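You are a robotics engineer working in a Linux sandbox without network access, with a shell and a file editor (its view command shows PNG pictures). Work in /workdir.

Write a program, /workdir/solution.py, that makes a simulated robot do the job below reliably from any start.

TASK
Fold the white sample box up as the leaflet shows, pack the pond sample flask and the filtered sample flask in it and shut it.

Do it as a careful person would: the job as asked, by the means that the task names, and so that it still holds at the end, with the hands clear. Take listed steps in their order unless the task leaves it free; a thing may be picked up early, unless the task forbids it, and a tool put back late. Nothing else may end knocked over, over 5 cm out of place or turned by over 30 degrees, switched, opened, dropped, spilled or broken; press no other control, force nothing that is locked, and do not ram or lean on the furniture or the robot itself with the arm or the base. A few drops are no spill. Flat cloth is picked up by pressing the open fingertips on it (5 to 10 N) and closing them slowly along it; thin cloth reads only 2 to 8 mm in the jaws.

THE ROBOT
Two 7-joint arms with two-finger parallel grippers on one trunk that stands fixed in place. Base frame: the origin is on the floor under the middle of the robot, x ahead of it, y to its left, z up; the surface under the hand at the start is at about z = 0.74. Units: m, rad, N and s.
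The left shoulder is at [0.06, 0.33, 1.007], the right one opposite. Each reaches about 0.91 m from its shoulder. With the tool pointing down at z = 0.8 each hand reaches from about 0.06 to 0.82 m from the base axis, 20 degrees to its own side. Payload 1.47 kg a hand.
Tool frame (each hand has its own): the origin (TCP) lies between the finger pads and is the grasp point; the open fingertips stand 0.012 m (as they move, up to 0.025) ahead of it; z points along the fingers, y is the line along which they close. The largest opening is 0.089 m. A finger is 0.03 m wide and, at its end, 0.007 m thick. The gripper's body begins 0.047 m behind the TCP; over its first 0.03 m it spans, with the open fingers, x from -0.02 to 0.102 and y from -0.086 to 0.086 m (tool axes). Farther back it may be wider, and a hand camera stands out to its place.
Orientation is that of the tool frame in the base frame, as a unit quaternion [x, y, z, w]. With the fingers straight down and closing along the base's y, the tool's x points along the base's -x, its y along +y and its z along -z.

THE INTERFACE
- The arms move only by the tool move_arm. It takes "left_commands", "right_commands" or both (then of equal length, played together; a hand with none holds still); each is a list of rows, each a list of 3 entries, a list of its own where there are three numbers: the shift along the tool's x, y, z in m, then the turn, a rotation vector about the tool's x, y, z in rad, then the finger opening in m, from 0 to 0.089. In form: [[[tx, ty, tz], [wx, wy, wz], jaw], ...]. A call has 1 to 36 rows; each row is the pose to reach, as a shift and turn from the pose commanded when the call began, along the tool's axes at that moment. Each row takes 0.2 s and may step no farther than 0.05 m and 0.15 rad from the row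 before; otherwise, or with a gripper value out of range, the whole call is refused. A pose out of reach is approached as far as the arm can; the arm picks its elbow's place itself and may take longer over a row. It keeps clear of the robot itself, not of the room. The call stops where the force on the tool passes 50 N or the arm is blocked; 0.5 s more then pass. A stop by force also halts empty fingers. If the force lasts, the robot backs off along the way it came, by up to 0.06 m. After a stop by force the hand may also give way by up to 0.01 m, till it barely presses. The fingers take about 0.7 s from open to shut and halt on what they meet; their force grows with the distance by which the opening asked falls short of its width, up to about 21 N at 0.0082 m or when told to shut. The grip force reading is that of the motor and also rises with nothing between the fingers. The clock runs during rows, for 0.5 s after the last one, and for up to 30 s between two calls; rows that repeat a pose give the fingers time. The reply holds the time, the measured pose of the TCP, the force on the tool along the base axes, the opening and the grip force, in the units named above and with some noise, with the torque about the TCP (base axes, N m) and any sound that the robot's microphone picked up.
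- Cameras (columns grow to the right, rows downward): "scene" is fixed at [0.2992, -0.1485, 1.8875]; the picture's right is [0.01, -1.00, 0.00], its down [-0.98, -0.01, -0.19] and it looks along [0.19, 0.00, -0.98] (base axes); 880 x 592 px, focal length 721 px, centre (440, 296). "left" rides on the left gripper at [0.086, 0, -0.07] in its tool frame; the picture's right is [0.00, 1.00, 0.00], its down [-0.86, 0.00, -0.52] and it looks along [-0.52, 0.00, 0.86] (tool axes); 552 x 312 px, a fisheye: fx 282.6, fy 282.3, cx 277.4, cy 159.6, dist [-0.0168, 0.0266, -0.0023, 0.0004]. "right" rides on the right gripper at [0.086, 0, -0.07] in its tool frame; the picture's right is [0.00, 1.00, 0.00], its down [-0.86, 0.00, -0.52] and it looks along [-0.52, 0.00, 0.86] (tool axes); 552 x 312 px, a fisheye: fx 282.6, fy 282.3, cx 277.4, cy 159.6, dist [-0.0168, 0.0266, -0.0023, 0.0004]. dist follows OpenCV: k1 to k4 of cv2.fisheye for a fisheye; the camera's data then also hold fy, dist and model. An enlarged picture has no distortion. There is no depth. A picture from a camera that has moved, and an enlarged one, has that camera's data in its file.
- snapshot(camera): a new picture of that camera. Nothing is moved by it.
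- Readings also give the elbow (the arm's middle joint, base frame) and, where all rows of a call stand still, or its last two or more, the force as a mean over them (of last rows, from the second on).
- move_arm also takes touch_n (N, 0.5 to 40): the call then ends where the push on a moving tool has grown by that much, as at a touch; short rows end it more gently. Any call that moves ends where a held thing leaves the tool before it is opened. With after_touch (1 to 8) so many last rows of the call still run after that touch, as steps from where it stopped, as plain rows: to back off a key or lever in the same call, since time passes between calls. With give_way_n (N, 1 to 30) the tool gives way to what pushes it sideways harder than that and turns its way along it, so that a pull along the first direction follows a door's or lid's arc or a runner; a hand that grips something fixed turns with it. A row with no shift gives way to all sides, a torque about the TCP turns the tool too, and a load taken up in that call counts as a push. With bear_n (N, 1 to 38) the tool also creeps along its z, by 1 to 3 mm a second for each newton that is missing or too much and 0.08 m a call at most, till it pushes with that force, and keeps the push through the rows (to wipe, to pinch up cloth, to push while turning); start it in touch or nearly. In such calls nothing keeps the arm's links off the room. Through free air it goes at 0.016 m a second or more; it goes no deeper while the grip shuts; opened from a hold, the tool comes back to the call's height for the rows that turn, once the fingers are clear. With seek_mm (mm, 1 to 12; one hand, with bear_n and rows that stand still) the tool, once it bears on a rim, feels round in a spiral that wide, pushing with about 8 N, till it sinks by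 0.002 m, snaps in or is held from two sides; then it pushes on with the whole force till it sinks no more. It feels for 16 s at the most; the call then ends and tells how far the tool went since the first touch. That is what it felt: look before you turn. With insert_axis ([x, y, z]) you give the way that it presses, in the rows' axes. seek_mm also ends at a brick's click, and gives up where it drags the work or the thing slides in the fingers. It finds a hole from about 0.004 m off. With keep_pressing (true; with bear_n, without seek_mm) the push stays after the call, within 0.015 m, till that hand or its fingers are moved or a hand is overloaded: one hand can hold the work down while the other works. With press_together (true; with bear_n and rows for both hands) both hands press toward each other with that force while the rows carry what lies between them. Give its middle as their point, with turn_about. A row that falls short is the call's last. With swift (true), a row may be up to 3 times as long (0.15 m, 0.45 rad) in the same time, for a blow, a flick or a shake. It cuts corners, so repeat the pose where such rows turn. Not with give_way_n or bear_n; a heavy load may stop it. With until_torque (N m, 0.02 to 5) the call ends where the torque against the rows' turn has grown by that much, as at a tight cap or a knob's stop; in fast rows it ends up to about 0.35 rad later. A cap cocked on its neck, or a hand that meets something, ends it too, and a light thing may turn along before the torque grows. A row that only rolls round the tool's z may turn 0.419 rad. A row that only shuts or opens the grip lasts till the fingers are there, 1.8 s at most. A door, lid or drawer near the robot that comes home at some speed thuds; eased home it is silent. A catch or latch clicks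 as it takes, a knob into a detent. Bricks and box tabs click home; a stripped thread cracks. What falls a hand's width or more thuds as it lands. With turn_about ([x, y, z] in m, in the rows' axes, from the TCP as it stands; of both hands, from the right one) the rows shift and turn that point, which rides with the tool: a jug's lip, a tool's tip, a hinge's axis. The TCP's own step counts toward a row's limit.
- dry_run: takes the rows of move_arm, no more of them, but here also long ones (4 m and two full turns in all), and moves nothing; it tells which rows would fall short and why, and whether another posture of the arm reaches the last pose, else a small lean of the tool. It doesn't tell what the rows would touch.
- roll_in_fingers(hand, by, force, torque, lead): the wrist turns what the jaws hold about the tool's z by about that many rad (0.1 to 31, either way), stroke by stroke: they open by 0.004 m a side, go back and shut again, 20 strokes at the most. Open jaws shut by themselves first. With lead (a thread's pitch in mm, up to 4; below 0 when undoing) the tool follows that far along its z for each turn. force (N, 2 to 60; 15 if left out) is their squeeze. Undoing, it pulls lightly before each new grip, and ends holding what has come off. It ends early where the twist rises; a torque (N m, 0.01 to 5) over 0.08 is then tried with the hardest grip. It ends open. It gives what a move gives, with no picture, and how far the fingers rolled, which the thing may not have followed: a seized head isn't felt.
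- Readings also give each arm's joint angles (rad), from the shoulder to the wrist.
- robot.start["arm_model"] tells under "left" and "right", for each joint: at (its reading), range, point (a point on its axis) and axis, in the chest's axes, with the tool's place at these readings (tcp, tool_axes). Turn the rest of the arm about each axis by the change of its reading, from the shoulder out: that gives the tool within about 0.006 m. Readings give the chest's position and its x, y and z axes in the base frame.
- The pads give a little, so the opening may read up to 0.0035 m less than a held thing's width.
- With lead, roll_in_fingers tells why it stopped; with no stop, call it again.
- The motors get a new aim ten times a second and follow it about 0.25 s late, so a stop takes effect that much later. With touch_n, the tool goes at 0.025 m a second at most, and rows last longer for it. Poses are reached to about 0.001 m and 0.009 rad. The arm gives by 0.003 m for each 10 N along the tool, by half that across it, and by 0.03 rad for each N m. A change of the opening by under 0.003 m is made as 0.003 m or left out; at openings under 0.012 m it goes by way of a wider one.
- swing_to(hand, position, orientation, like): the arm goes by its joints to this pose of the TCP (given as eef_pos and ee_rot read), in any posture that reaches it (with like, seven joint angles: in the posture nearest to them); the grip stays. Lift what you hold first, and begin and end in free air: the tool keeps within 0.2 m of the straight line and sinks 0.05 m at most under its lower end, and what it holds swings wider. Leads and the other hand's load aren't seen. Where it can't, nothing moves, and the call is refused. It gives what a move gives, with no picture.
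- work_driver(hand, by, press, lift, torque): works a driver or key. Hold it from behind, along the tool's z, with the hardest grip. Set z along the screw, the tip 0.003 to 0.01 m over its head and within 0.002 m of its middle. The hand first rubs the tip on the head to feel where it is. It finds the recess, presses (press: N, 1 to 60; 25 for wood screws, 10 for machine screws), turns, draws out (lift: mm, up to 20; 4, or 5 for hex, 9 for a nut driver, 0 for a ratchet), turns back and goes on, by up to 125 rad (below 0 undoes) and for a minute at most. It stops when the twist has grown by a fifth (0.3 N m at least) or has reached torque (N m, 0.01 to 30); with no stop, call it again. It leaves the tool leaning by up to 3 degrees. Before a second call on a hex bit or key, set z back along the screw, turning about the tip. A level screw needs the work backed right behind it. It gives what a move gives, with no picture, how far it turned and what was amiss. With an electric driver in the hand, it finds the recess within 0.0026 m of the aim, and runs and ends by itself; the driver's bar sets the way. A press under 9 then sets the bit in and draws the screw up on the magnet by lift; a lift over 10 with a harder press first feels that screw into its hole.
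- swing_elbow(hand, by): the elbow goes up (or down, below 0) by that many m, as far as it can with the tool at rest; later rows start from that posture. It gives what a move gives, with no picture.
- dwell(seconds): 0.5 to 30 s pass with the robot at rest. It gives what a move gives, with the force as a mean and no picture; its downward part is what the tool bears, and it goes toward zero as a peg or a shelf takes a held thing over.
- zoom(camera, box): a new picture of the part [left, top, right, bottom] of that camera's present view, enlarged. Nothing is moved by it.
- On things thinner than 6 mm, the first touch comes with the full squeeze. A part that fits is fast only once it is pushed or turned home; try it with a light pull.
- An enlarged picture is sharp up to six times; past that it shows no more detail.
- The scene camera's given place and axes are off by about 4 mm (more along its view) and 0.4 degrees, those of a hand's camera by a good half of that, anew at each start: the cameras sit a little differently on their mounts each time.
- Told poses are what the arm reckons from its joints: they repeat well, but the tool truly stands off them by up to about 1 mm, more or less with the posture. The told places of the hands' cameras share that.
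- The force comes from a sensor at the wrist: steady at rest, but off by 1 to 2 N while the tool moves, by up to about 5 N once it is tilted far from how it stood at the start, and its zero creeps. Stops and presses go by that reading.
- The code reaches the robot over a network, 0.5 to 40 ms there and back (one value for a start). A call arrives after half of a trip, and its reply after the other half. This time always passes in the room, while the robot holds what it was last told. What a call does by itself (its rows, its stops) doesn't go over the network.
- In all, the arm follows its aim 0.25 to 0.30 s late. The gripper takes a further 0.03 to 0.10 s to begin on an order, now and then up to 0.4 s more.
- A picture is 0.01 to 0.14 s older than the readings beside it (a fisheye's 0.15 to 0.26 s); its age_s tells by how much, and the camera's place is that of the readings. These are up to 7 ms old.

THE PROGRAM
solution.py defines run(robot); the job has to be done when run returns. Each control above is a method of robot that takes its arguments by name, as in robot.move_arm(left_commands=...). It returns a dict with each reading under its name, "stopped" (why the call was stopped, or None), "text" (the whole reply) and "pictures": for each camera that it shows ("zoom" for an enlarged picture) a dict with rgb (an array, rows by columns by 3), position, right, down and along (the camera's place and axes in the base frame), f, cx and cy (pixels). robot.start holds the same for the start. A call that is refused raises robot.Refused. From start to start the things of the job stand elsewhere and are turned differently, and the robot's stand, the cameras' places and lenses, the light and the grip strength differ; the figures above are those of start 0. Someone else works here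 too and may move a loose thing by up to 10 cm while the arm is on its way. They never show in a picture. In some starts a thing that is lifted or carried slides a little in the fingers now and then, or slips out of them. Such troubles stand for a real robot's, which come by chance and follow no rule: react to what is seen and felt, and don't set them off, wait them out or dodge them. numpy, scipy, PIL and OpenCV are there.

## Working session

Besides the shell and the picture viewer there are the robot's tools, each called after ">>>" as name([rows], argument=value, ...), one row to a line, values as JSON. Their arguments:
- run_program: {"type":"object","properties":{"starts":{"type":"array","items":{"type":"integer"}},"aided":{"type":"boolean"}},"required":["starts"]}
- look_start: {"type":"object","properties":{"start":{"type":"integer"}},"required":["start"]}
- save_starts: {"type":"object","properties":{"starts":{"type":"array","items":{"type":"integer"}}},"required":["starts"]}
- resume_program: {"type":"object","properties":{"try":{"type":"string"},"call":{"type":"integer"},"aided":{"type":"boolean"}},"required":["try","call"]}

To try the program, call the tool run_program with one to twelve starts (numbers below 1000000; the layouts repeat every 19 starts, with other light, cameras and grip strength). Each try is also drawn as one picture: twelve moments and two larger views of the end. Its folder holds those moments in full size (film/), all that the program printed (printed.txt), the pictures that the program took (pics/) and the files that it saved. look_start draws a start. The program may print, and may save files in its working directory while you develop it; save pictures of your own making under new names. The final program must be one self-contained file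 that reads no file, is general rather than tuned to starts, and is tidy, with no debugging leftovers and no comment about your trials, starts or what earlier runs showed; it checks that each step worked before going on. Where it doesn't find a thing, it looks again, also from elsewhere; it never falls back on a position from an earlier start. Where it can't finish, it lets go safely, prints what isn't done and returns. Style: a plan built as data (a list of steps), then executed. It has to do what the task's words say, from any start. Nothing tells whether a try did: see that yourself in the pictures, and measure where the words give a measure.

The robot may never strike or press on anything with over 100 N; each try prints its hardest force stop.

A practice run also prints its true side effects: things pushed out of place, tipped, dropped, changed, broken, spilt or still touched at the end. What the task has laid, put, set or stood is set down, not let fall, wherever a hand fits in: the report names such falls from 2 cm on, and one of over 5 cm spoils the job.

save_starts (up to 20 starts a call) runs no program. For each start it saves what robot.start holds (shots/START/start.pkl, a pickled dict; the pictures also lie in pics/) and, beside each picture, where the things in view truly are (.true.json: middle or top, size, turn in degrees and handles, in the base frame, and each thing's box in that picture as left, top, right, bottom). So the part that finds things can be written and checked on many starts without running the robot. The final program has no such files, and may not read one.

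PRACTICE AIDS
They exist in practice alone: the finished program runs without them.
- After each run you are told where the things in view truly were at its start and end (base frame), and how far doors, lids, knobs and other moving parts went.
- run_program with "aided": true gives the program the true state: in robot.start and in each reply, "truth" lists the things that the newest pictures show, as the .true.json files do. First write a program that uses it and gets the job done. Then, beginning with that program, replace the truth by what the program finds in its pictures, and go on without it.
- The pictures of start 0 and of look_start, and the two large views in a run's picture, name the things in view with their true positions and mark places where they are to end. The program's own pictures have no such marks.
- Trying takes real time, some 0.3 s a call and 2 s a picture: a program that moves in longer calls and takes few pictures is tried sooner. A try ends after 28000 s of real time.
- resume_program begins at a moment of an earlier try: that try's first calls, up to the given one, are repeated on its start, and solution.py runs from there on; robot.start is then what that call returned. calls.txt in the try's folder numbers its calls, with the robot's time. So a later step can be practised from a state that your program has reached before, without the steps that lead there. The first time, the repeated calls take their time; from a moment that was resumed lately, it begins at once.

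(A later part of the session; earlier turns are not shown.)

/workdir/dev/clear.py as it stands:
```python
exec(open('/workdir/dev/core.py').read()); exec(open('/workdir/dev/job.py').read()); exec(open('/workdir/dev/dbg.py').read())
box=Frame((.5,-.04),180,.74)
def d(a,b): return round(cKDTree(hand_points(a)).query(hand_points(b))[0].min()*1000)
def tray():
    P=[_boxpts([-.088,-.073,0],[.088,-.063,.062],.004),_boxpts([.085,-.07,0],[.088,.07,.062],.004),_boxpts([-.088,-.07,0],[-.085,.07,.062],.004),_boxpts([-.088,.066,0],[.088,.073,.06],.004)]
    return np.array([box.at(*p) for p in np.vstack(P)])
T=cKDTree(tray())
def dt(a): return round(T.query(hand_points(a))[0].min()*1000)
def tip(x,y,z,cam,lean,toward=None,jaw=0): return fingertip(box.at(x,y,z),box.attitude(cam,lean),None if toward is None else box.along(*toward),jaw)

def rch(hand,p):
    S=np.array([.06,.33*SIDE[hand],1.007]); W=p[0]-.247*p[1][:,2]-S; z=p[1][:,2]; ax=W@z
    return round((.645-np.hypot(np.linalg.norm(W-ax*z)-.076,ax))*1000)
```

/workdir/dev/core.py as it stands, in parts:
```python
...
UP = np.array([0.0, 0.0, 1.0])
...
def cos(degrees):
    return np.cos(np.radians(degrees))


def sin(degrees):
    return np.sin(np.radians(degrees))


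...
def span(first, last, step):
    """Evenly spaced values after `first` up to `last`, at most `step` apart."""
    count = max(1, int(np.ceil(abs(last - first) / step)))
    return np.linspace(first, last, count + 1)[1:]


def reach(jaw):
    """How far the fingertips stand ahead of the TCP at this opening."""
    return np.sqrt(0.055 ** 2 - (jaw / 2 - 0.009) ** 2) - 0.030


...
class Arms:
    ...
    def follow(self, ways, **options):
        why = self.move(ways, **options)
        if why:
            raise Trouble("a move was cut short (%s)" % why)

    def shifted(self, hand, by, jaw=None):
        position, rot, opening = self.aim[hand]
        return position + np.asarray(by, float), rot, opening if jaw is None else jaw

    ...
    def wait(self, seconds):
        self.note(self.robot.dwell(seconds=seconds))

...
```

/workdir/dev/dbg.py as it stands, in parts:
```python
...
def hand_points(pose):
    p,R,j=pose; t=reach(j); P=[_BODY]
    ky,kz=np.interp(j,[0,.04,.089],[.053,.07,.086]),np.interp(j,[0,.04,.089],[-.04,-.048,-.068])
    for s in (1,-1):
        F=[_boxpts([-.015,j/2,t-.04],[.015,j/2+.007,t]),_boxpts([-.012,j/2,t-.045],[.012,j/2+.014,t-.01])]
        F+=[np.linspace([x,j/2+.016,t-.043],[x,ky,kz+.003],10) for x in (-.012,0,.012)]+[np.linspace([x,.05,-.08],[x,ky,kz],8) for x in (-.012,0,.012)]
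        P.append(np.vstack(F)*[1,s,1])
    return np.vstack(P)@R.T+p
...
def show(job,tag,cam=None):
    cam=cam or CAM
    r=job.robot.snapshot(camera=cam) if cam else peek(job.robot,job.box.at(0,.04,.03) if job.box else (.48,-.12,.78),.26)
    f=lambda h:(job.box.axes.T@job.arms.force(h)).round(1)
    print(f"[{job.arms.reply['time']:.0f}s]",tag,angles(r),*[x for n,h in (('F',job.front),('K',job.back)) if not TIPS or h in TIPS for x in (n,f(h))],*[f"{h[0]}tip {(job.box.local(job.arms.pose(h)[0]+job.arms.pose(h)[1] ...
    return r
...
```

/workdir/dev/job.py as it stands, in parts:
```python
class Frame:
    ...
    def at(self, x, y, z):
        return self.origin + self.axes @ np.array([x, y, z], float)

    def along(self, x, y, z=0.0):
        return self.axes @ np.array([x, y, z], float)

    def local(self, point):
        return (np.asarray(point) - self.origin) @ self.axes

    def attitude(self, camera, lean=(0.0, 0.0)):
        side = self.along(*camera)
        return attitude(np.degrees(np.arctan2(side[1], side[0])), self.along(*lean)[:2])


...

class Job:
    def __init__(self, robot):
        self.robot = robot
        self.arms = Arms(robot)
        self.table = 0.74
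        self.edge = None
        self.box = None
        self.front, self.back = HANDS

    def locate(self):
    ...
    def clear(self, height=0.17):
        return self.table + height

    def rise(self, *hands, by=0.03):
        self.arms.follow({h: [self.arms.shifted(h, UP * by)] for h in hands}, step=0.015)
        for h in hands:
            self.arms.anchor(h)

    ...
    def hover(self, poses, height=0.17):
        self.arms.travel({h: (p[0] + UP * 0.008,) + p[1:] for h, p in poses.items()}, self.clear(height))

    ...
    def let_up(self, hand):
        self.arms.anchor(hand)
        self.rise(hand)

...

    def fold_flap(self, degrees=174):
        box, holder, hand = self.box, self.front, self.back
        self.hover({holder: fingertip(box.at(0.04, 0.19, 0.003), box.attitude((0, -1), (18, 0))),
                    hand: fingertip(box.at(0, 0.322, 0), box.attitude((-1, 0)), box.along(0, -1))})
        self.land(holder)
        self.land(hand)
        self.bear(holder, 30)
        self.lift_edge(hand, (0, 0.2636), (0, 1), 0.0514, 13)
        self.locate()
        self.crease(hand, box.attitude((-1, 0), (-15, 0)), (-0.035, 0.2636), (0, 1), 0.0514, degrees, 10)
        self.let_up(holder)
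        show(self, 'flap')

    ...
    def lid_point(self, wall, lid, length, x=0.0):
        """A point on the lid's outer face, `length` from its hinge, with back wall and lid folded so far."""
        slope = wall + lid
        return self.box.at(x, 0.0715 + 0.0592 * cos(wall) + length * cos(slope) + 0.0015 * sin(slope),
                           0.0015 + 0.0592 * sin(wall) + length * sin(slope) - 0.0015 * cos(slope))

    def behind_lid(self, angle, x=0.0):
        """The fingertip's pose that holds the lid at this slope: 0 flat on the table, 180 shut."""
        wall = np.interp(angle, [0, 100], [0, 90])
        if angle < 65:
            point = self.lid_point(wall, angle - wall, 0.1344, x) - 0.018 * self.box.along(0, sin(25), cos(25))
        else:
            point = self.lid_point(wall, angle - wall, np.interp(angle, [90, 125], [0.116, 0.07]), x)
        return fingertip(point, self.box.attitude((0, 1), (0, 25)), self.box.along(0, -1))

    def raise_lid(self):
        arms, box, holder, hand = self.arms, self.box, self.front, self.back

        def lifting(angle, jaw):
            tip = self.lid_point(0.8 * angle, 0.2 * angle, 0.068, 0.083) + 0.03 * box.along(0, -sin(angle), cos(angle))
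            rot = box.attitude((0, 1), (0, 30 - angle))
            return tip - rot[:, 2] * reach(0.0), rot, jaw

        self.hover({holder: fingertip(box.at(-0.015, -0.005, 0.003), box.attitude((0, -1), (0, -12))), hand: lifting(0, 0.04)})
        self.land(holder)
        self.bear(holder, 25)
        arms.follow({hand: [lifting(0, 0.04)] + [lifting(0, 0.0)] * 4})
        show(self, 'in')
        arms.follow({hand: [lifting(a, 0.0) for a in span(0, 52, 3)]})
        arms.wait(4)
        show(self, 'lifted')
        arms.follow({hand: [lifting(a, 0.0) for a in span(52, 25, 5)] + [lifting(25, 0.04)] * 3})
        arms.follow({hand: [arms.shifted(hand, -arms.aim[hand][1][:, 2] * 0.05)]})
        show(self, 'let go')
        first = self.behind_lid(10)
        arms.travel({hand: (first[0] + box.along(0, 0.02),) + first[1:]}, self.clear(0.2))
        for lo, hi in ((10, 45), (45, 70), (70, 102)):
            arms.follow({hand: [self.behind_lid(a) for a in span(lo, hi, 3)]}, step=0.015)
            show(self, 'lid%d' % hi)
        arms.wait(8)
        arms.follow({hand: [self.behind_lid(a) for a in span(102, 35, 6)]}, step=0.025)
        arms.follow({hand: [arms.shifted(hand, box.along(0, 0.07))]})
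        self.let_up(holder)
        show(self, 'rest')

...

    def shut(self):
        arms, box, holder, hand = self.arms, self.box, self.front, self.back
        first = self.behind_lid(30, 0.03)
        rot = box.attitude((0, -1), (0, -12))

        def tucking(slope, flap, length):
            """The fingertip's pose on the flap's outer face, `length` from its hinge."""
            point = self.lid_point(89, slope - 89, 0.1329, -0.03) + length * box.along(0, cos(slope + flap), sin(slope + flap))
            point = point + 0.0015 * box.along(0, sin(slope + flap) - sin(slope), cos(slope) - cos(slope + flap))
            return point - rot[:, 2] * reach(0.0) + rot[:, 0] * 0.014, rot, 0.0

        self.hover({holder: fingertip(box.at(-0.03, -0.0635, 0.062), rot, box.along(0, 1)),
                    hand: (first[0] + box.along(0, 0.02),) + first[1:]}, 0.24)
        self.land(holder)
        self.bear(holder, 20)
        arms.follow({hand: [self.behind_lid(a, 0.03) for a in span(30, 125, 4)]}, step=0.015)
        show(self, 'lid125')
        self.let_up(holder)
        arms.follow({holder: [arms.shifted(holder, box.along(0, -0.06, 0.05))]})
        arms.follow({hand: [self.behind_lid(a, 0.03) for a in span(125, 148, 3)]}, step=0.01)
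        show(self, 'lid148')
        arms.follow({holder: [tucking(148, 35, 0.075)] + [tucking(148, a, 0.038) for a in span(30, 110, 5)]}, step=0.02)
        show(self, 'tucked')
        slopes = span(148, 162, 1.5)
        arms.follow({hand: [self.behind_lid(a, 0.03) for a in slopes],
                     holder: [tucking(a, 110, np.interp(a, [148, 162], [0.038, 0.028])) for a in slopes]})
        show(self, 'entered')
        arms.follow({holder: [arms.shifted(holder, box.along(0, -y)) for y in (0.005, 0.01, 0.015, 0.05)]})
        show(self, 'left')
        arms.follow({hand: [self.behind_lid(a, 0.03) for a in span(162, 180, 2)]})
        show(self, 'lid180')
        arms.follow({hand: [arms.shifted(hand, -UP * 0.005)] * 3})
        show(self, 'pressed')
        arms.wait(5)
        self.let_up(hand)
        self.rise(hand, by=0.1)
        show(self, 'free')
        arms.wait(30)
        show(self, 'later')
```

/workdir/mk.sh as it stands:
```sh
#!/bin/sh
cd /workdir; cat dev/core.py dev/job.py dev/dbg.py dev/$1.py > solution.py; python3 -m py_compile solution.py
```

>>> resume_program(try="036_start1", call=331, aided=true)

```text
start 1: the program ran to its end; ended at 695 s after 28 calls; force stops 0; side effects: sample box flap is still touched; picture: runs/038_start1/film.png
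truly, at the start (base frame, m): white sample box middle [0.579, -0.029, 0.741], turned 144.0 degrees; pond sample flask middle [0.485, 0.226, 0.749], turned 130.0 degrees; white sample box inside top [0.578, -0.03, 0.743], turned 144.0 degrees; filtered sample flask middle [0.749, 0.177, 0.749], turned -43.0 degrees; white sample box lid middle [0.464, -0.189, 0.741], turned to -0.0 degrees (shut 90.0, open 0.0); white sample box right lid wing middle [0.377, -0.131, 0.741], turned to 0.0 degrees (shut 90.0, open 0.0); white sample box back wall middle [0.52, -0.111, 0.741], turned to -0.0 degrees (shut 90.0, open 0.0); white sample box right back ear middle [0.428, -0.041, 0.741], turned to 0.0 degrees (shut 90.0, open 0.0); white sample box lid flap middle [0.411, -0.263, 0.741], turned to -0.0 degrees (shut 90.0, open 0.0); white sample box left lid wing middle [0.547, -0.252, 0.741], turned to 0.0 degrees (shut 90.0, open 0.0); white sample box right side middle [0.484, 0.039, 0.741], turned to -0.0 degrees (shut 90.0, open 0.0); white sample box left back ear middle [0.616, -0.175, 0.741], turned to 0.0 degrees (shut 90.0, open 0.0); white sample box left side middle [0.673, -0.096, 0.741], turned to -0.0 degrees (shut 90.0, open 0.0); white sample box front wall middle [0.638, 0.054, 0.741], turned to -0.0 degrees (shut 90.0, open 0.0); white sample box right front ear middle [0.541, 0.118, 0.741], turned to -0.0 degrees (shut 90.0, open 0.0); white sample box wall top middle [0.657, 0.081, 0.741], turned to -0.0 degrees (shut 90.0, open 0.0)
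truly, at the end (base frame, m): white sample box middle [0.552, 0.049, 0.741], turned 161.0 degrees; pond sample flask middle [0.522, 0.051, 0.752], turned 71.0 degrees; white sample box inside top [0.552, 0.047, 0.743], turned 161.0 degrees; filtered sample flask middle [0.579, 0.032, 0.752], turned 71.0 degrees; white sample box lid flap middle [0.499, -0.104, 0.911], turned to 88.3 degrees (shut 90.0, open 0.0); white sample box wall top middle [0.575, 0.114, 0.801], turned to 85.0 degrees (shut 90.0, open 0.0); white sample box front wall middle [0.576, 0.117, 0.771], turned to 89.5 degrees (shut 90.0, open 0.0); white sample box right side middle [0.47, 0.077, 0.771], turned to 89.0 degrees (shut 90.0, open 0.0); white sample box left side middle [0.635, 0.02, 0.771], turned to 88.9 degrees (shut 90.0, open 0.0); white sample box lid middle [0.504, -0.09, 0.841], turned to 10.8 degrees (shut 90.0, open 0.0); white sample box right lid wing middle [0.431, -0.047, 0.856], turned to 88.1 degrees (shut 90.0, open 0.0); white sample box right back ear middle [0.475, 0.002, 0.772], turned to 86.1 degrees (shut 90.0, open 0.0); white sample box left back ear middle [0.584, -0.036, 0.772], turned to 86.0 degrees (shut 90.0, open 0.0); white sample box back wall middle [0.522, -0.038, 0.763], turned to 46.9 degrees (shut 90.0, open 0.0); white sample box left lid wing middle [0.588, -0.102, 0.855], turned to 87.0 degrees (shut 90.0, open 0.0); box leaflet middle [0.923, -0.121, 0.873], turned -90.0 degrees
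truly, parts that move: white sample box lid turns from 90 (shut) to 0 (open) degrees: -0 at the start, -0.5 to 29.6 on the way, 10.8 at the end; white sample box right lid wing turns from 90 (shut) to 0 (open) degrees: 0 at the start, 0 to 88.3 on the way, 88.1 at the end; white sample box back wall turns from 90 (shut) to 0 (open) degrees: -0 at the start, -0.1 to 90.4 on the way, 46.9 at the end; white sample box right back ear turns from 90 (shut) to 0 (open) degrees: 0 at the start, 0 to 90 on the way, 86.1 at the end; white sample box lid flap turns from 90 (shut) to 0 (open) degrees: -0 at the start, -0 to 88.5 on the way, 88.3 at the end; white sample box left lid wing turns from 90 (shut) to 0 (open) degrees: 0 at the start, 0 to 146.5 on the way, 87 at the end; white sample box right side turns from 90 (shut) to 0 (open) degrees: -0 at the start, -0 to 89 on the way, 89 at the end; white sample box left back ear turns from 90 (shut) to 0 (open) degrees: 0 at the start, 0 to 90 on the way, 86 at the end
[639s] lid125 BW=90 LID=30 FL=75 RW=88 LW=87 @0.522,-0.055 179 F [ 5.6 -3.7 19.5] K [-0.7  0.9  1.7]
[644s] lid148 BW=88 LID=17 FL=75 RW=88 LW=87 @0.530,-0.011 169 F [ 0.  -0.2 -0.3] K [-0.2  0.7  0.6]
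[648s] tucked BW=86 LID=16 FL=75 RW=88 LW=87 @0.531,-0.006 168 F [ 0.  -0.2 -0.2] K [-0.3  0.5  0.7]
[650s] entered BW=90 LID=14 FL=88 RW=88 LW=87 @0.533,-0.001 167 F [-0.4 -0.4  0.4] K [-0.3  0.4  1.2]
[652s] left BW=85 LID=14 FL=88 RW=88 LW=87 @0.535,0.005 166 F [-0.1 -0.2  0. ] K [-1.1  0.3  0.5]
[654s] lid180 BW=62 LID=15 FL=88 RW=88 LW=87 @0.549,0.038 161 F [ 0.1 -0.1 -0.2] K [0.7 3.3 8.6]
[656s] pressed BW=52 LID=26 FL=88 RW=88 LW=87 @0.552,0.048 161 F [-0.1 -0.2 -0.2] K [0.  1.7 6.4]
[664s] free LID=11 FL=88 RW=88 @0.552,0.049 161 F [-0.1 -0.   0. ] K [-0.6 -0.   0.7]
[695s] later LID=11 FL=88 RW=88 @0.552,0.049 161 F [-0.  -0.1 -0.1] K [-0.7 -0.1  0.8]
```

```bash
cd /workdir && python3 - <<'E'
exec(open('/workdir/dev/clear.py').read())
def sweep(emin):
    P=[]
    for e in np.arange(emin,95,2):
      for phi in (60,66,74):
        H=np.array([.0715,.0607]); u=np.array([-cos(e),sin(e)]); f=np.array([-cos(e-phi),sin(e-phi)]); n=np.array([-sin(e),-cos(e)])
        for dd in np.linspace(0,.0514,8):
            for x in np.linspace(-1,1,25): P.append([x*(.0775-.23*dd),*(H+.1329*u+dd*f)])
        for s_ in np.linspace(0,.133,20):
            for x in np.linspace(-.0835,.0835,25): P.append([x,*(H+s_*u)])
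        for s_,d_ in((.063,.0515),(.085,.0515),(.107,.0515),(.116,.025)): P+=[[x,*(H+s_*u+d_*n)] for x in(-.085,.085)]
    return cKDTree(np.array([box.at(*p) for p in P]))
S=sweep(30)
def low(x,y,cam,lean):
    rot=box.attitude(cam,lean); c=np.array([[a,b,0.0] for a in(-.014,.014) for b in(-.007,.007)])@rot.T
    p=tip(x,y,.062,cam,lean); l=box.local(p[0]+rot[:,2]*reach(0)+c)
    return p,l[np.argsort(l[:,2])[:2]].round(3).tolist()
for x,y,cam,lean in((.072,-.074,(0,-1),(35,0)),(.072,-.074,(0,-1),(40,-8)),(.072,-.074,(0,-1),(45,0)),(.072,-.066,(0,-1),(35,-15)),(.07,-.066,(1,0),(30,-20)),(.07,-.066,(1,0),(35,-15)),(0,-.064,(-1,0),(0,-55))):
    p,l=low(x,y,cam,lean); print(x,y,cam,lean,round(S.query(hand_points(p))[0].min()*1000),l,round(hand_points(p)[:,2].min()-.74,3))
E
```

```text
0.072 -0.074 (0, -1) (35, 0) 1 [[0.078, -0.06, 0.062], [0.078, -0.088, 0.062]] 0.062
0.072 -0.074 (0, -1) (40, -8) 7 [[0.077, -0.088, 0.062], [0.078, -0.06, 0.066]] 0.062
0.072 -0.074 (0, -1) (45, 0) 8 [[0.077, -0.06, 0.062], [0.077, -0.088, 0.062]] 0.062
0.072 -0.066 (0, -1) (35, -15) 3 [[0.077, -0.079, 0.062], [0.079, -0.052, 0.069]] 0.062
0.07 -0.066 (1, 0) (30, -20) 1 [[0.082, -0.071, 0.062], [0.083, -0.058, 0.067]] 0.062
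0.07 -0.066 (1, 0) (35, -15) 2 [[0.081, -0.072, 0.062], [0.082, -0.058, 0.065]] 0.061
0 -0.064 (-1, 0) (0, -55) 1 [[0.014, -0.068, 0.062], [-0.014, -0.068, 0.062]] 0.059
```

```bash
cd /workdir && cat >> dev/clear.py <<'E'
def sweep(emin):
    P=[]
    for e in np.arange(emin,95,2):
      for phi in (60,66,74):
        H=np.array([.0715,.0607]); u=np.array([-cos(e),sin(e)]); f=np.array([-cos(e-phi),sin(e-phi)]); n=np.array([-sin(e),-cos(e)])
        for dd in np.linspace(0,.0514,8):
            for x in np.linspace(-1,1,25): P.append([x*(.0775-.23*dd),*(H+.1329*u+dd*f)])
        for s_ in np.linspace(0,.133,20):
            for x in np.linspace(-.0835,.0835,25): P.append([x,*(H+s_*u)])
        for s_,d_ in((.063,.0515),(.085,.0515),(.107,.0515),(.116,.025)): P+=[[x,*(H+s_*u+d_*n)] for x in(-.085,.085)]
    return cKDTree(np.array([box.at(*p) for p in P]))
E
python3 - <<'E'
exec(open('/workdir/dev/clear.py').read())
S=sweep(33)
res=[]
for cam in ((0,-1),(1,-1),(1,0),(-1,-1),(-1,0),(1,-2)):
  for lx in (20,30,40,45):
    for ly in (0,-10,-20,-30):
        if np.hypot(lx,ly)>46: continue
        rot=box.attitude(cam,(lx,ly)); c=np.array([[a,b,0.0] for a in(-.014,.014) for b in(-.007,.007)])@rot.T
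        lowc=c[np.argmin(c[:,2])]
        tgt=box.at(.078,-.068 if ly or cam!=(0,-1) else -.094,.062)
        if not ly and cam==(0,-1): lowc=c[np.lexsort((c[:,1]*-1,c[:,2].round(5)))[0]]
        p=(tgt-lowc-rot[:,2]*reach(0),rot,0.0); HP=hand_points(p); dd=S.query(HP)[0]
        res.append((round(dd.min()*1000),cam,lx,ly,box.local(HP[dd.argmin()]).round(3).tolist()))
for r in sorted(res,reverse=True)[:14]: print(r)
E
```

```text
(13, (0, -1), 45, 0, [0.079, -0.068, 0.148])
(7, (1, 0), 45, 0, [0.072, -0.078, 0.097])
(6, (0, -1), 40, 0, [0.071, -0.068, 0.147])
(5, (1, 0), 40, -20, [0.085, -0.052, 0.077])
(5, (-1, 0), 40, -20, [0.085, -0.052, 0.077])
(4, (1, -1), 40, -10, [0.068, -0.07, 0.102])
(4, (1, -1), 40, -20, [0.068, -0.076, 0.101])
(4, (-1, -1), 40, -20, [0.067, -0.083, 0.099])
(3, (1, 0), 40, 0, [0.086, -0.03, 0.148])
(3, (1, 0), 40, -10, [0.084, -0.049, 0.074])
(3, (1, -1), 30, -30, [0.064, -0.077, 0.097])
(3, (1, -1), 20, -30, [0.084, -0.048, 0.084])
(3, (1, -2), 30, -30, [0.068, -0.075, 0.106])
(3, (-1, 0), 40, -10, [0.084, -0.049, 0.074])
```

```bash
cd /workdir && python3 - <<'E'
s=open('dev/job.py').read()
s=s.replace('''class Job:
''','''def heel(point, rot, jaw=0.0):
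    """The pose that has the fingertips' edge on the side away from the camera at `point`."""
    return point - rot[:, 2] * reach(jaw) + rot[:, 0] * 0.014, rot, jaw


class Job:
''')
old=s[s.index("    def behind_lid(self"):s.index("    def raise_lid(self):")]
new='''    def behind_lid(self, angle):
        """The fingertip's pose that holds the lid at this slope: 0 flat on the table, 180 shut."""
        wall = np.interp(angle, [0, 100], [0, 90])
        if angle < 65:
            point = self.lid_point(wall, angle - wall, 0.1344) - 0.024 * self.box.along(0, sin(25), cos(25))
        else:
            point = self.lid_point(wall, angle - wall, np.interp(angle, [65, 110], [0.11, 0.052]))
        return heel(point, self.box.attitude((0, 1), (0, min(25, 172 - angle))))

'''
s=s.replace(old,new)
old=s[s.index("    def shut(self):"):]
new='''    def shut(self):
        arms, box, holder, hand = self.arms, self.box, self.front, self.back
        first = self.behind_lid(30)

        def stopping(y, z, lean=40):
            return heel(box.at(0, y, z), box.attitude((0, -1), (0, -lean)), 0.05)

        def tucking(slope, flap, length):
            """The fingertips' pose on the flap's outer face, `length` from its hinge."""
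            point = self.lid_point(89, slope - 89, 0.1329) + length * box.along(0, cos(slope + flap), sin(slope + flap))
            point = point + 0.0015 * box.along(0, sin(slope + flap) - sin(slope), cos(slope) - cos(slope + flap))
            return heel(point, box.attitude((0, -1), (0, -12)), 0.05)

        self.hover({holder: stopping(-0.085, 0.052), hand: (first[0] + box.along(0, 0.02),) + first[1:]}, 0.24)
        arms.follow({holder: [stopping(-0.0735, 0.052)]}, step=0.006)
        for lo, hi in ((30, 100), (100, 125), (125, 148)):
            arms.follow({hand: [self.behind_lid(a) for a in span(lo, hi, 3)]}, step=0.015)
            show(self, 'lid%d' % hi)
        arms.follow({holder: [stopping(-0.1, 0.075, 33), stopping(-0.105, 0.105, 26), stopping(-0.095, 0.135, 19)]
                     + [tucking(148, a, 0.038) for a in span(30, 110, 8)]})
        show(self, 'tucked')
        slopes = span(148, 162, 2)
        arms.follow({hand: [self.behind_lid(a) for a in slopes],
                     holder: [tucking(a, 110, np.interp(a, [148, 162], [0.038, 0.028])) for a in slopes]})
        show(self, 'entered')
        arms.follow({holder: [arms.shifted(holder, box.along(0, -y)) for y in (0.005, 0.01, 0.015, 0.05, 0.08)]})
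        show(self, 'left')
        arms.follow({hand: [self.behind_lid(a) for a in span(162, 180, 2)]})
        show(self, 'lid180')
        arms.follow({hand: [arms.shifted(hand, -UP * 0.005)] * 3})
        show(self, 'pressed')
        arms.wait(5)
        self.let_up(hand)
        self.rise(hand, by=0.1)
        show(self, 'free')
        arms.wait(30)
        show(self, 'later')
'''
s=s.replace(old,new)
open('dev/job.py','w').write(s)
E
./mk.sh t4
```

```text
(no output)
```

>>> resume_program(try="036_start1", call=331, aided=true)

```text
start 1: the program ran to its end; ended at 693 s after 27 calls; force stops 0; side effects: none; picture: runs/039_start1/film.png
truly, at the start (base frame, m): white sample box middle [0.579, -0.029, 0.741], turned 144.0 degrees; pond sample flask middle [0.485, 0.226, 0.749], turned 130.0 degrees; white sample box inside top [0.578, -0.03, 0.743], turned 144.0 degrees; filtered sample flask middle [0.749, 0.177, 0.749], turned -43.0 degrees; white sample box lid middle [0.464, -0.189, 0.741], turned to -0.0 degrees (shut 90.0, open 0.0); white sample box right lid wing middle [0.377, -0.131, 0.741], turned to 0.0 degrees (shut 90.0, open 0.0); white sample box back wall middle [0.52, -0.111, 0.741], turned to -0.0 degrees (shut 90.0, open 0.0); white sample box right back ear middle [0.428, -0.041, 0.741], turned to 0.0 degrees (shut 90.0, open 0.0); white sample box lid flap middle [0.411, -0.263, 0.741], turned to -0.0 degrees (shut 90.0, open 0.0); white sample box left lid wing middle [0.547, -0.252, 0.741], turned to 0.0 degrees (shut 90.0, open 0.0); white sample box right side middle [0.484, 0.039, 0.741], turned to -0.0 degrees (shut 90.0, open 0.0); white sample box left back ear middle [0.616, -0.175, 0.741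], turned to 0.0 degrees (shut 90.0, open 0.0); white sample box left side middle [0.673, -0.096, 0.741], turned to -0.0 degrees (shut 90.0, open 0.0); white sample box front wall middle [0.638, 0.054, 0.741], turned to -0.0 degrees (shut 90.0, open 0.0); white sample box right front ear middle [0.541, 0.118, 0.741], turned to -0.0 degrees (shut 90.0, open 0.0); white sample box wall top middle [0.657, 0.081, 0.741], turned to -0.0 degrees (shut 90.0, open 0.0)
truly, at the end (base frame, m): white sample box middle [0.521, -0.052, 0.741], turned -180.0 degrees; pond sample flask middle [0.492, -0.055, 0.752], turned 90.0 degrees; white sample box inside top [0.521, -0.054, 0.743], turned -180.0 degrees; filtered sample flask middle [0.551, -0.055, 0.752], turned 90.0 degrees; white sample box lid flap middle [0.521, -0.104, 0.911], turned to 87.3 degrees (shut 90.0, open 0.0); white sample box wall top middle [0.521, 0.016, 0.801], turned to 85.1 degrees (shut 90.0, open 0.0); white sample box front wall middle [0.521, 0.02, 0.771], turned to 89.5 degrees (shut 90.0, open 0.0); white sample box inner wall middle [0.521, 0.013, 0.772], turned to 94.1 degrees (shut 90.0, open 0.0); white sample box right front ear middle [0.464, 0.016, 0.771], turned to 89.6 degrees (shut 90.0, open 0.0); white sample box lid middle [0.521, -0.145, 0.851], turned to 54.1 degrees (shut 90.0, open 0.0); white sample box right lid wing middle [0.438, -0.123, 0.849], turned to 88.3 degrees (shut 90.0, open 0.0); white sample box left lid wing middle [0.604, -0.123, 0.849], turned to 87.2 degrees (shut 90.0, open 0.0); white sample box left side middle [0.608, -0.052, 0.771], turned to 89.6 degrees (shut 90.0, open 0.0); white sample box right side middle [0.434, -0.052, 0.771], turned to 89.6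 degrees (shut 90.0, open 0.0); white sample box left back ear middle [0.578, -0.122, 0.771], turned to 86.9 degrees (shut 90.0, open 0.0); white sample box right back ear middle [0.464, -0.122, 0.771], turned to 86.9 degrees (shut 90.0, open 0.0)
truly, parts that move: white sample box lid turns from 90 (shut) to 0 (open) degrees: -0 at the start, -0 to 92.5 on the way, 54.1 at the end; white sample box right lid wing turns from 90 (shut) to 0 (open) degrees: 0 at the start, 0 to 88.3 on the way, 88.3 at the end; white sample box back wall turns from 90 (shut) to 0 (open) degrees: -0 at the start, -0 to 90.4 on the way, 85.5 at the end; white sample box right back ear turns from 90 (shut) to 0 (open) degrees: 0 at the start, 0 to 90.1 on the way, 86.9 at the end; white sample box lid flap turns from 90 (shut) to 0 (open) degrees: -0 at the start, -0 to 113.6 on the way, 87.3 at the end; white sample box left lid wing turns from 90 (shut) to 0 (open) degrees: 0 at the start, 0 to 88.3 on the way, 87.2 at the end; white sample box right side turns from 90 (shut) to 0 (open) degrees: -0 at the start, -0 to 89.6 on the way, 89.6 at the end; white sample box left back ear turns from 90 (shut) to 0 (open) degrees: 0 at the start, 0 to 90.1 on the way, 86.9 at the end
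[638s] lid100 BW=90 LID=9 FL=75 RW=88 LW=87 @0.521,-0.054 180 F [ 0.  -0.8 -0.1] K [-0.7  1.2  0.5]
[641s] lid125 BW=90 LID=33 FL=75 RW=88 LW=87 @0.521,-0.054 180 F [ 0.  -1.6 -0.4] K [-0.8  1.7  2. ]
[643s] lid148 BW=90 LID=56 FL=75 RW=88 LW=87 @0.521,-0.054 180 F [-0.3 -1.8 -0.5] K [-0.8  0.9  2.2]
[646s] tucked BW=90 LID=55 FL=114 RW=88 LW=87 @0.521,-0.053 180 F [ 0.1 -1.  -0.1] K [-0.6  0.9  1.8]
[648s] entered BW=90 LID=68 FL=113 RW=88 LW=88 @0.521,-0.053 180 F [-0.1 -0.7 -0.7] K [0.4 1.8 3.8]
[650s] left BW=90 LID=69 FL=100 RW=88 LW=88 @0.521,-0.052 180 F [ 0.1 -0.2 -0.4] K [-0.8  0.3  2.1]
[652s] lid180 BW=90 LID=87 FL=93 RW=88 LW=88 @0.521,-0.052 180 F [ 0.1  0.  -0.3] K [-0.6 -0.5  2.8]
[654s] pressed BW=90 LID=92 FL=88 RW=88 LW=88 @0.521,-0.052 180 F [ 0.  -0.  -0.3] K [ 1.3 -0.3  5.3]
[662s] free LID=54 FL=87 RW=88 LW=87 @0.521,-0.052 -180 F [ 0.   0.  -0.1] K [ 0.2 -0.4  0.3]
[693s] later LID=54 FL=87 RW=88 LW=87 @0.521,-0.052 -180 F [ 0.2 -0.  -0.1] K [ 0.  -0.6  0.3]
```

```bash
cd /workdir && sed -i 's/def fold_flap(self, degrees=174)/def fold_flap(self, degrees=110)/; s/- 0.024 \* self.box.along(0, sin(25), cos(25))/- 0.016 * self.box.along(0, sin(25), cos(25))/; s/\[65, 110\], \[0.11, 0.052\]/[65, 110], [0.118, 0.052]/' dev/job.py && ./mk.sh t3
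```

```text
(no output)
```

>>> resume_program(try="033_start1", call=187, aided=true)

```text
start 1: the program ran to its end; ended at 694 s after 161 calls; force stops 0; side effects: none; picture: runs/040_start1/film.png
truly, at the start (base frame, m): white sample box middle [0.579, -0.029, 0.741], turned 144.0 degrees; pond sample flask middle [0.485, 0.226, 0.749], turned 130.0 degrees; white sample box inside top [0.578, -0.03, 0.743], turned 144.0 degrees; filtered sample flask middle [0.749, 0.177, 0.749], turned -43.0 degrees; white sample box lid middle [0.464, -0.189, 0.741], turned to -0.0 degrees (shut 90.0, open 0.0); white sample box right lid wing middle [0.377, -0.131, 0.741], turned to 0.0 degrees (shut 90.0, open 0.0); white sample box back wall middle [0.52, -0.111, 0.741], turned to -0.0 degrees (shut 90.0, open 0.0); white sample box right back ear middle [0.428, -0.041, 0.741], turned to 0.0 degrees (shut 90.0, open 0.0); white sample box lid flap middle [0.411, -0.263, 0.741], turned to -0.0 degrees (shut 90.0, open 0.0); white sample box left lid wing middle [0.547, -0.252, 0.741], turned to 0.0 degrees (shut 90.0, open 0.0); white sample box right side middle [0.484, 0.039, 0.741], turned to -0.0 degrees (shut 90.0, open 0.0); white sample box left back ear middle [0.616, -0.175, 0.741], turned to 0.0 degrees (shut 90.0, open 0.0); white sample box left side middle [0.673, -0.096, 0.741], turned to -0.0 degrees (shut 90.0, open 0.0); white sample box front wall middle [0.638, 0.054, 0.741], turned to -0.0 degrees (shut 90.0, open 0.0); white sample box right front ear middle [0.541, 0.118, 0.741], turned to -0.0 degrees (shut 90.0, open 0.0); white sample box wall top middle [0.657, 0.081, 0.741], turned to -0.0 degrees (shut 90.0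, open 0.0)
truly, at the end (base frame, m): white sample box middle [0.519, -0.053, 0.741], turned 179.0 degrees; pond sample flask middle [0.49, -0.055, 0.752], turned 89.0 degrees; white sample box inside top [0.519, -0.055, 0.743], turned 179.0 degrees; filtered sample flask middle [0.548, -0.057, 0.752], turned 89.0 degrees; white sample box wall top middle [0.521, 0.015, 0.801], turned to 85.3 degrees (shut 90.0, open 0.0); white sample box front wall middle [0.521, 0.019, 0.771], turned to 89.5 degrees (shut 90.0, open 0.0); white sample box inner wall middle [0.521, 0.011, 0.772], turned to 94.0 degrees (shut 90.0, open 0.0); white sample box lid flap middle [0.521, 0.007, 0.769], turned to 85.2 degrees (shut 90.0, open 0.0); white sample box right front ear middle [0.463, 0.016, 0.771], turned to 89.6 degrees (shut 90.0, open 0.0); white sample box left front ear middle [0.578, 0.014, 0.771], turned to 89.6 degrees (shut 90.0, open 0.0); white sample box lid middle [0.519, -0.06, 0.797], turned to 94.6 degrees (shut 90.0, open 0.0); white sample box right side middle [0.433, -0.052, 0.771], turned to 89.7 degrees (shut 90.0, open 0.0); white sample box left side middle [0.606, -0.055, 0.771], turned to 89.7 degrees (shut 90.0, open 0.0); white sample box right lid wing middle [0.437, -0.056, 0.775], turned to 88.3 degrees (shut 90.0, open 0.0); white sample box left lid wing middle [0.602, -0.06, 0.775], turned to 88.3 degrees (shut 90.0, open 0.0); white sample box back wall middle [0.518, -0.126, 0.771], turned to 88.2 degrees (shut 90.0, open 0.0)
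truly, parts that move: white sample box lid turns from 90 (shut) to 0 (open) degrees: -0 at the start, -1.3 to 94.6 on the way, 94.6 at the end; white sample box right lid wing turns from 90 (shut) to 0 (open) degrees: 0 at the start, -0.1 to 147.6 on the way, 88.3 at the end; white sample box back wall turns from 90 (shut) to 0 (open) degrees: -0 at the start, -0.3 to 90.4 on the way, 88.2 at the end; white sample box right back ear turns from 90 (shut) to 0 (open) degrees: 0 at the start, 0 to 91.3 on the way, 89.8 at the end; white sample box lid flap turns from 90 (shut) to 0 (open) degrees: -0 at the start, -0 to 111.3 on the way, 85.2 at the end; white sample box left lid wing turns from 90 (shut) to 0 (open) degrees: 0 at the start, 0 to 146.8 on the way, 88.3 at the end; white sample box right side turns from 90 (shut) to 0 (open) degrees: -0 at the start, -0 to 89.7 on the way, 89.7 at the end; white sample box left back ear turns from 90 (shut) to 0 (open) degrees: 0 at the start, 0 to 91.3 on the way, 89.8 at the end
8.3] K [13.5  2.2  7.8]
[461s] pivot FL=64 RW=56 @0.519,-0.052 180 F [ 2.7 -5.6 29.8] K [9.1 2.9 8.2]
[479s] held FL=64 RW=148 @0.520,-0.053 180 F [ 2.6 -5.6 29.8] K [0.1 0.9 2.9]
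[483s] wing FL=64 RW=88 @0.515,-0.049 180 F [-0.7  0.6  1.8] K [-0.8  0.2  0.2]
   !! hands 19 mm apart at 0/3
[510s] in FL=64 RW=88 LW=4 @0.518,-0.053 179 F [ 7.7 -9.7 29. ] K [-13.8  -0.1   0.3]
   !! hands 16 mm apart at 9/17
[514s] pivot FL=64 RW=88 LW=58 @0.518,-0.054 179 F [ 7.3 -8.8 28.5] K [-6.7  1.4  4.9]
[532s] held FL=64 RW=88 LW=147 @0.518,-0.054 179 F [ 6.7 -7.9 29. ] K [-0.6 -0.5  3.2]
[537s] wing FL=64 RW=88 LW=87 @0.517,-0.052 179 F [ 0.1 -0.5 -0.3] K [-0.2 -0.2  0.1]
[555s] in LID=-1 FL=64 RW=89 @0.519,-0.054 179 F [ 8.1 -5.  24.8] K [-4.1 -1.3  0.2]
[564s] lifted BW=44 LID=8 FL=64 RW=89 @0.519,-0.055 178 F [ 6.5 -3.  23.6] K [-1.6 -0.  -0.6]
[568s] let go BW=15 FL=64 RW=88 @0.519,-0.055 178 F [ 6.8 -3.8 25.2] K [-0.8 -0.6  0.2]
[575s] lid45 BW=39 LID=7 FL=64 @0.520,-0.055 179 F [ 5.4 -2.6 24. ] K [-1.   0.6  0.1]
[577s] lid70 BW=62 LID=9 FL=64 @0.520,-0.055 179 F [ 5.1 -2.4 24. ] K [-0.8  0.6 -0.2]
[580s] lid102 BW=90 LID=13 FL=64 RW=88 LW=87 @0.520,-0.055 179 F [ 4.9 -2.2 24.1] K [-1.3  1.5  1.4]
[595s] rest BW=42 FL=63 @0.519,-0.054 179 F [ 0.2 -0.2  0.1] K [-0.6 -0.4  0.3]
gap 0.038
met True
[606s] down BW=42 FL=63 RW=88 @0.519,-0.054 179 F [-0.2 -0.  -0.3] K [-0.8 -0.1  0.3]
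gap 0.038
met True
[625s] down BW=42 FL=63 LW=87 @0.519,-0.054 179 F [-0.2 -0.   0.1] K [-0.7 -0.3  0.2]
[640s] lid100 BW=90 LID=9 FL=63 RW=88 LW=87 @0.519,-0.054 179 F [-0.1 -1.  -0.4] K [-1.4  1.5  0.7]
[642s] lid125 BW=90 LID=33 FL=63 RW=88 LW=87 @0.519,-0.054 179 F [-0.1 -1.6 -0.3] K [-0.4  1.7  1.8]
[644s] lid148 BW=90 LID=56 FL=63 RW=88 LW=87 @0.519,-0.054 179 F [-0.4 -1.4 -0.3] K [-0.4  1.4  1.9]
[648s] tucked BW=89 LID=59 FL=110 RW=88 LW=87 @0.519,-0.053 179 F [ 0.4 -2.1  0.6] K [-0.7  1.1  0.9]
[650s] entered BW=90 LID=69 FL=111 RW=88 LW=88 @0.519,-0.053 179 F [-0.3 -2.3 -1. ] K [0.1 1.2 4.2]
[651s] left BW=89 LID=70 FL=99 RW=88 LW=88 @0.519,-0.053 179 F [ 0.1  0.3 -0.7] K [0.2 1.4 3.7]
[654s] lid180 BW=88 LID=90 FL=90 RW=88 LW=88 @0.519,-0.053 179 F [-0.2  0.1 -0.2] K [1.1 0.2 4. ]
[655s] pressed BW=89 LID=94 FL=86 RW=88 LW=88 @0.519,-0.053 179 F [-0.   0.2 -0.3] K [ 0.7 -0.8  5.4]
[663s] free BW=88 LID=95 FL=85 RW=88 LW=88 @0.519,-0.053 179 F [-0.2 -0.  -0.3] K [-0.1 -0.2  0.3]
[694s] later BW=88 LID=95 FL=85 RW=88 LW=88 @0.519,-0.053 179 F [ 0.1  0.2 -0.3] K [-0.1 -0.2  0.3]
```

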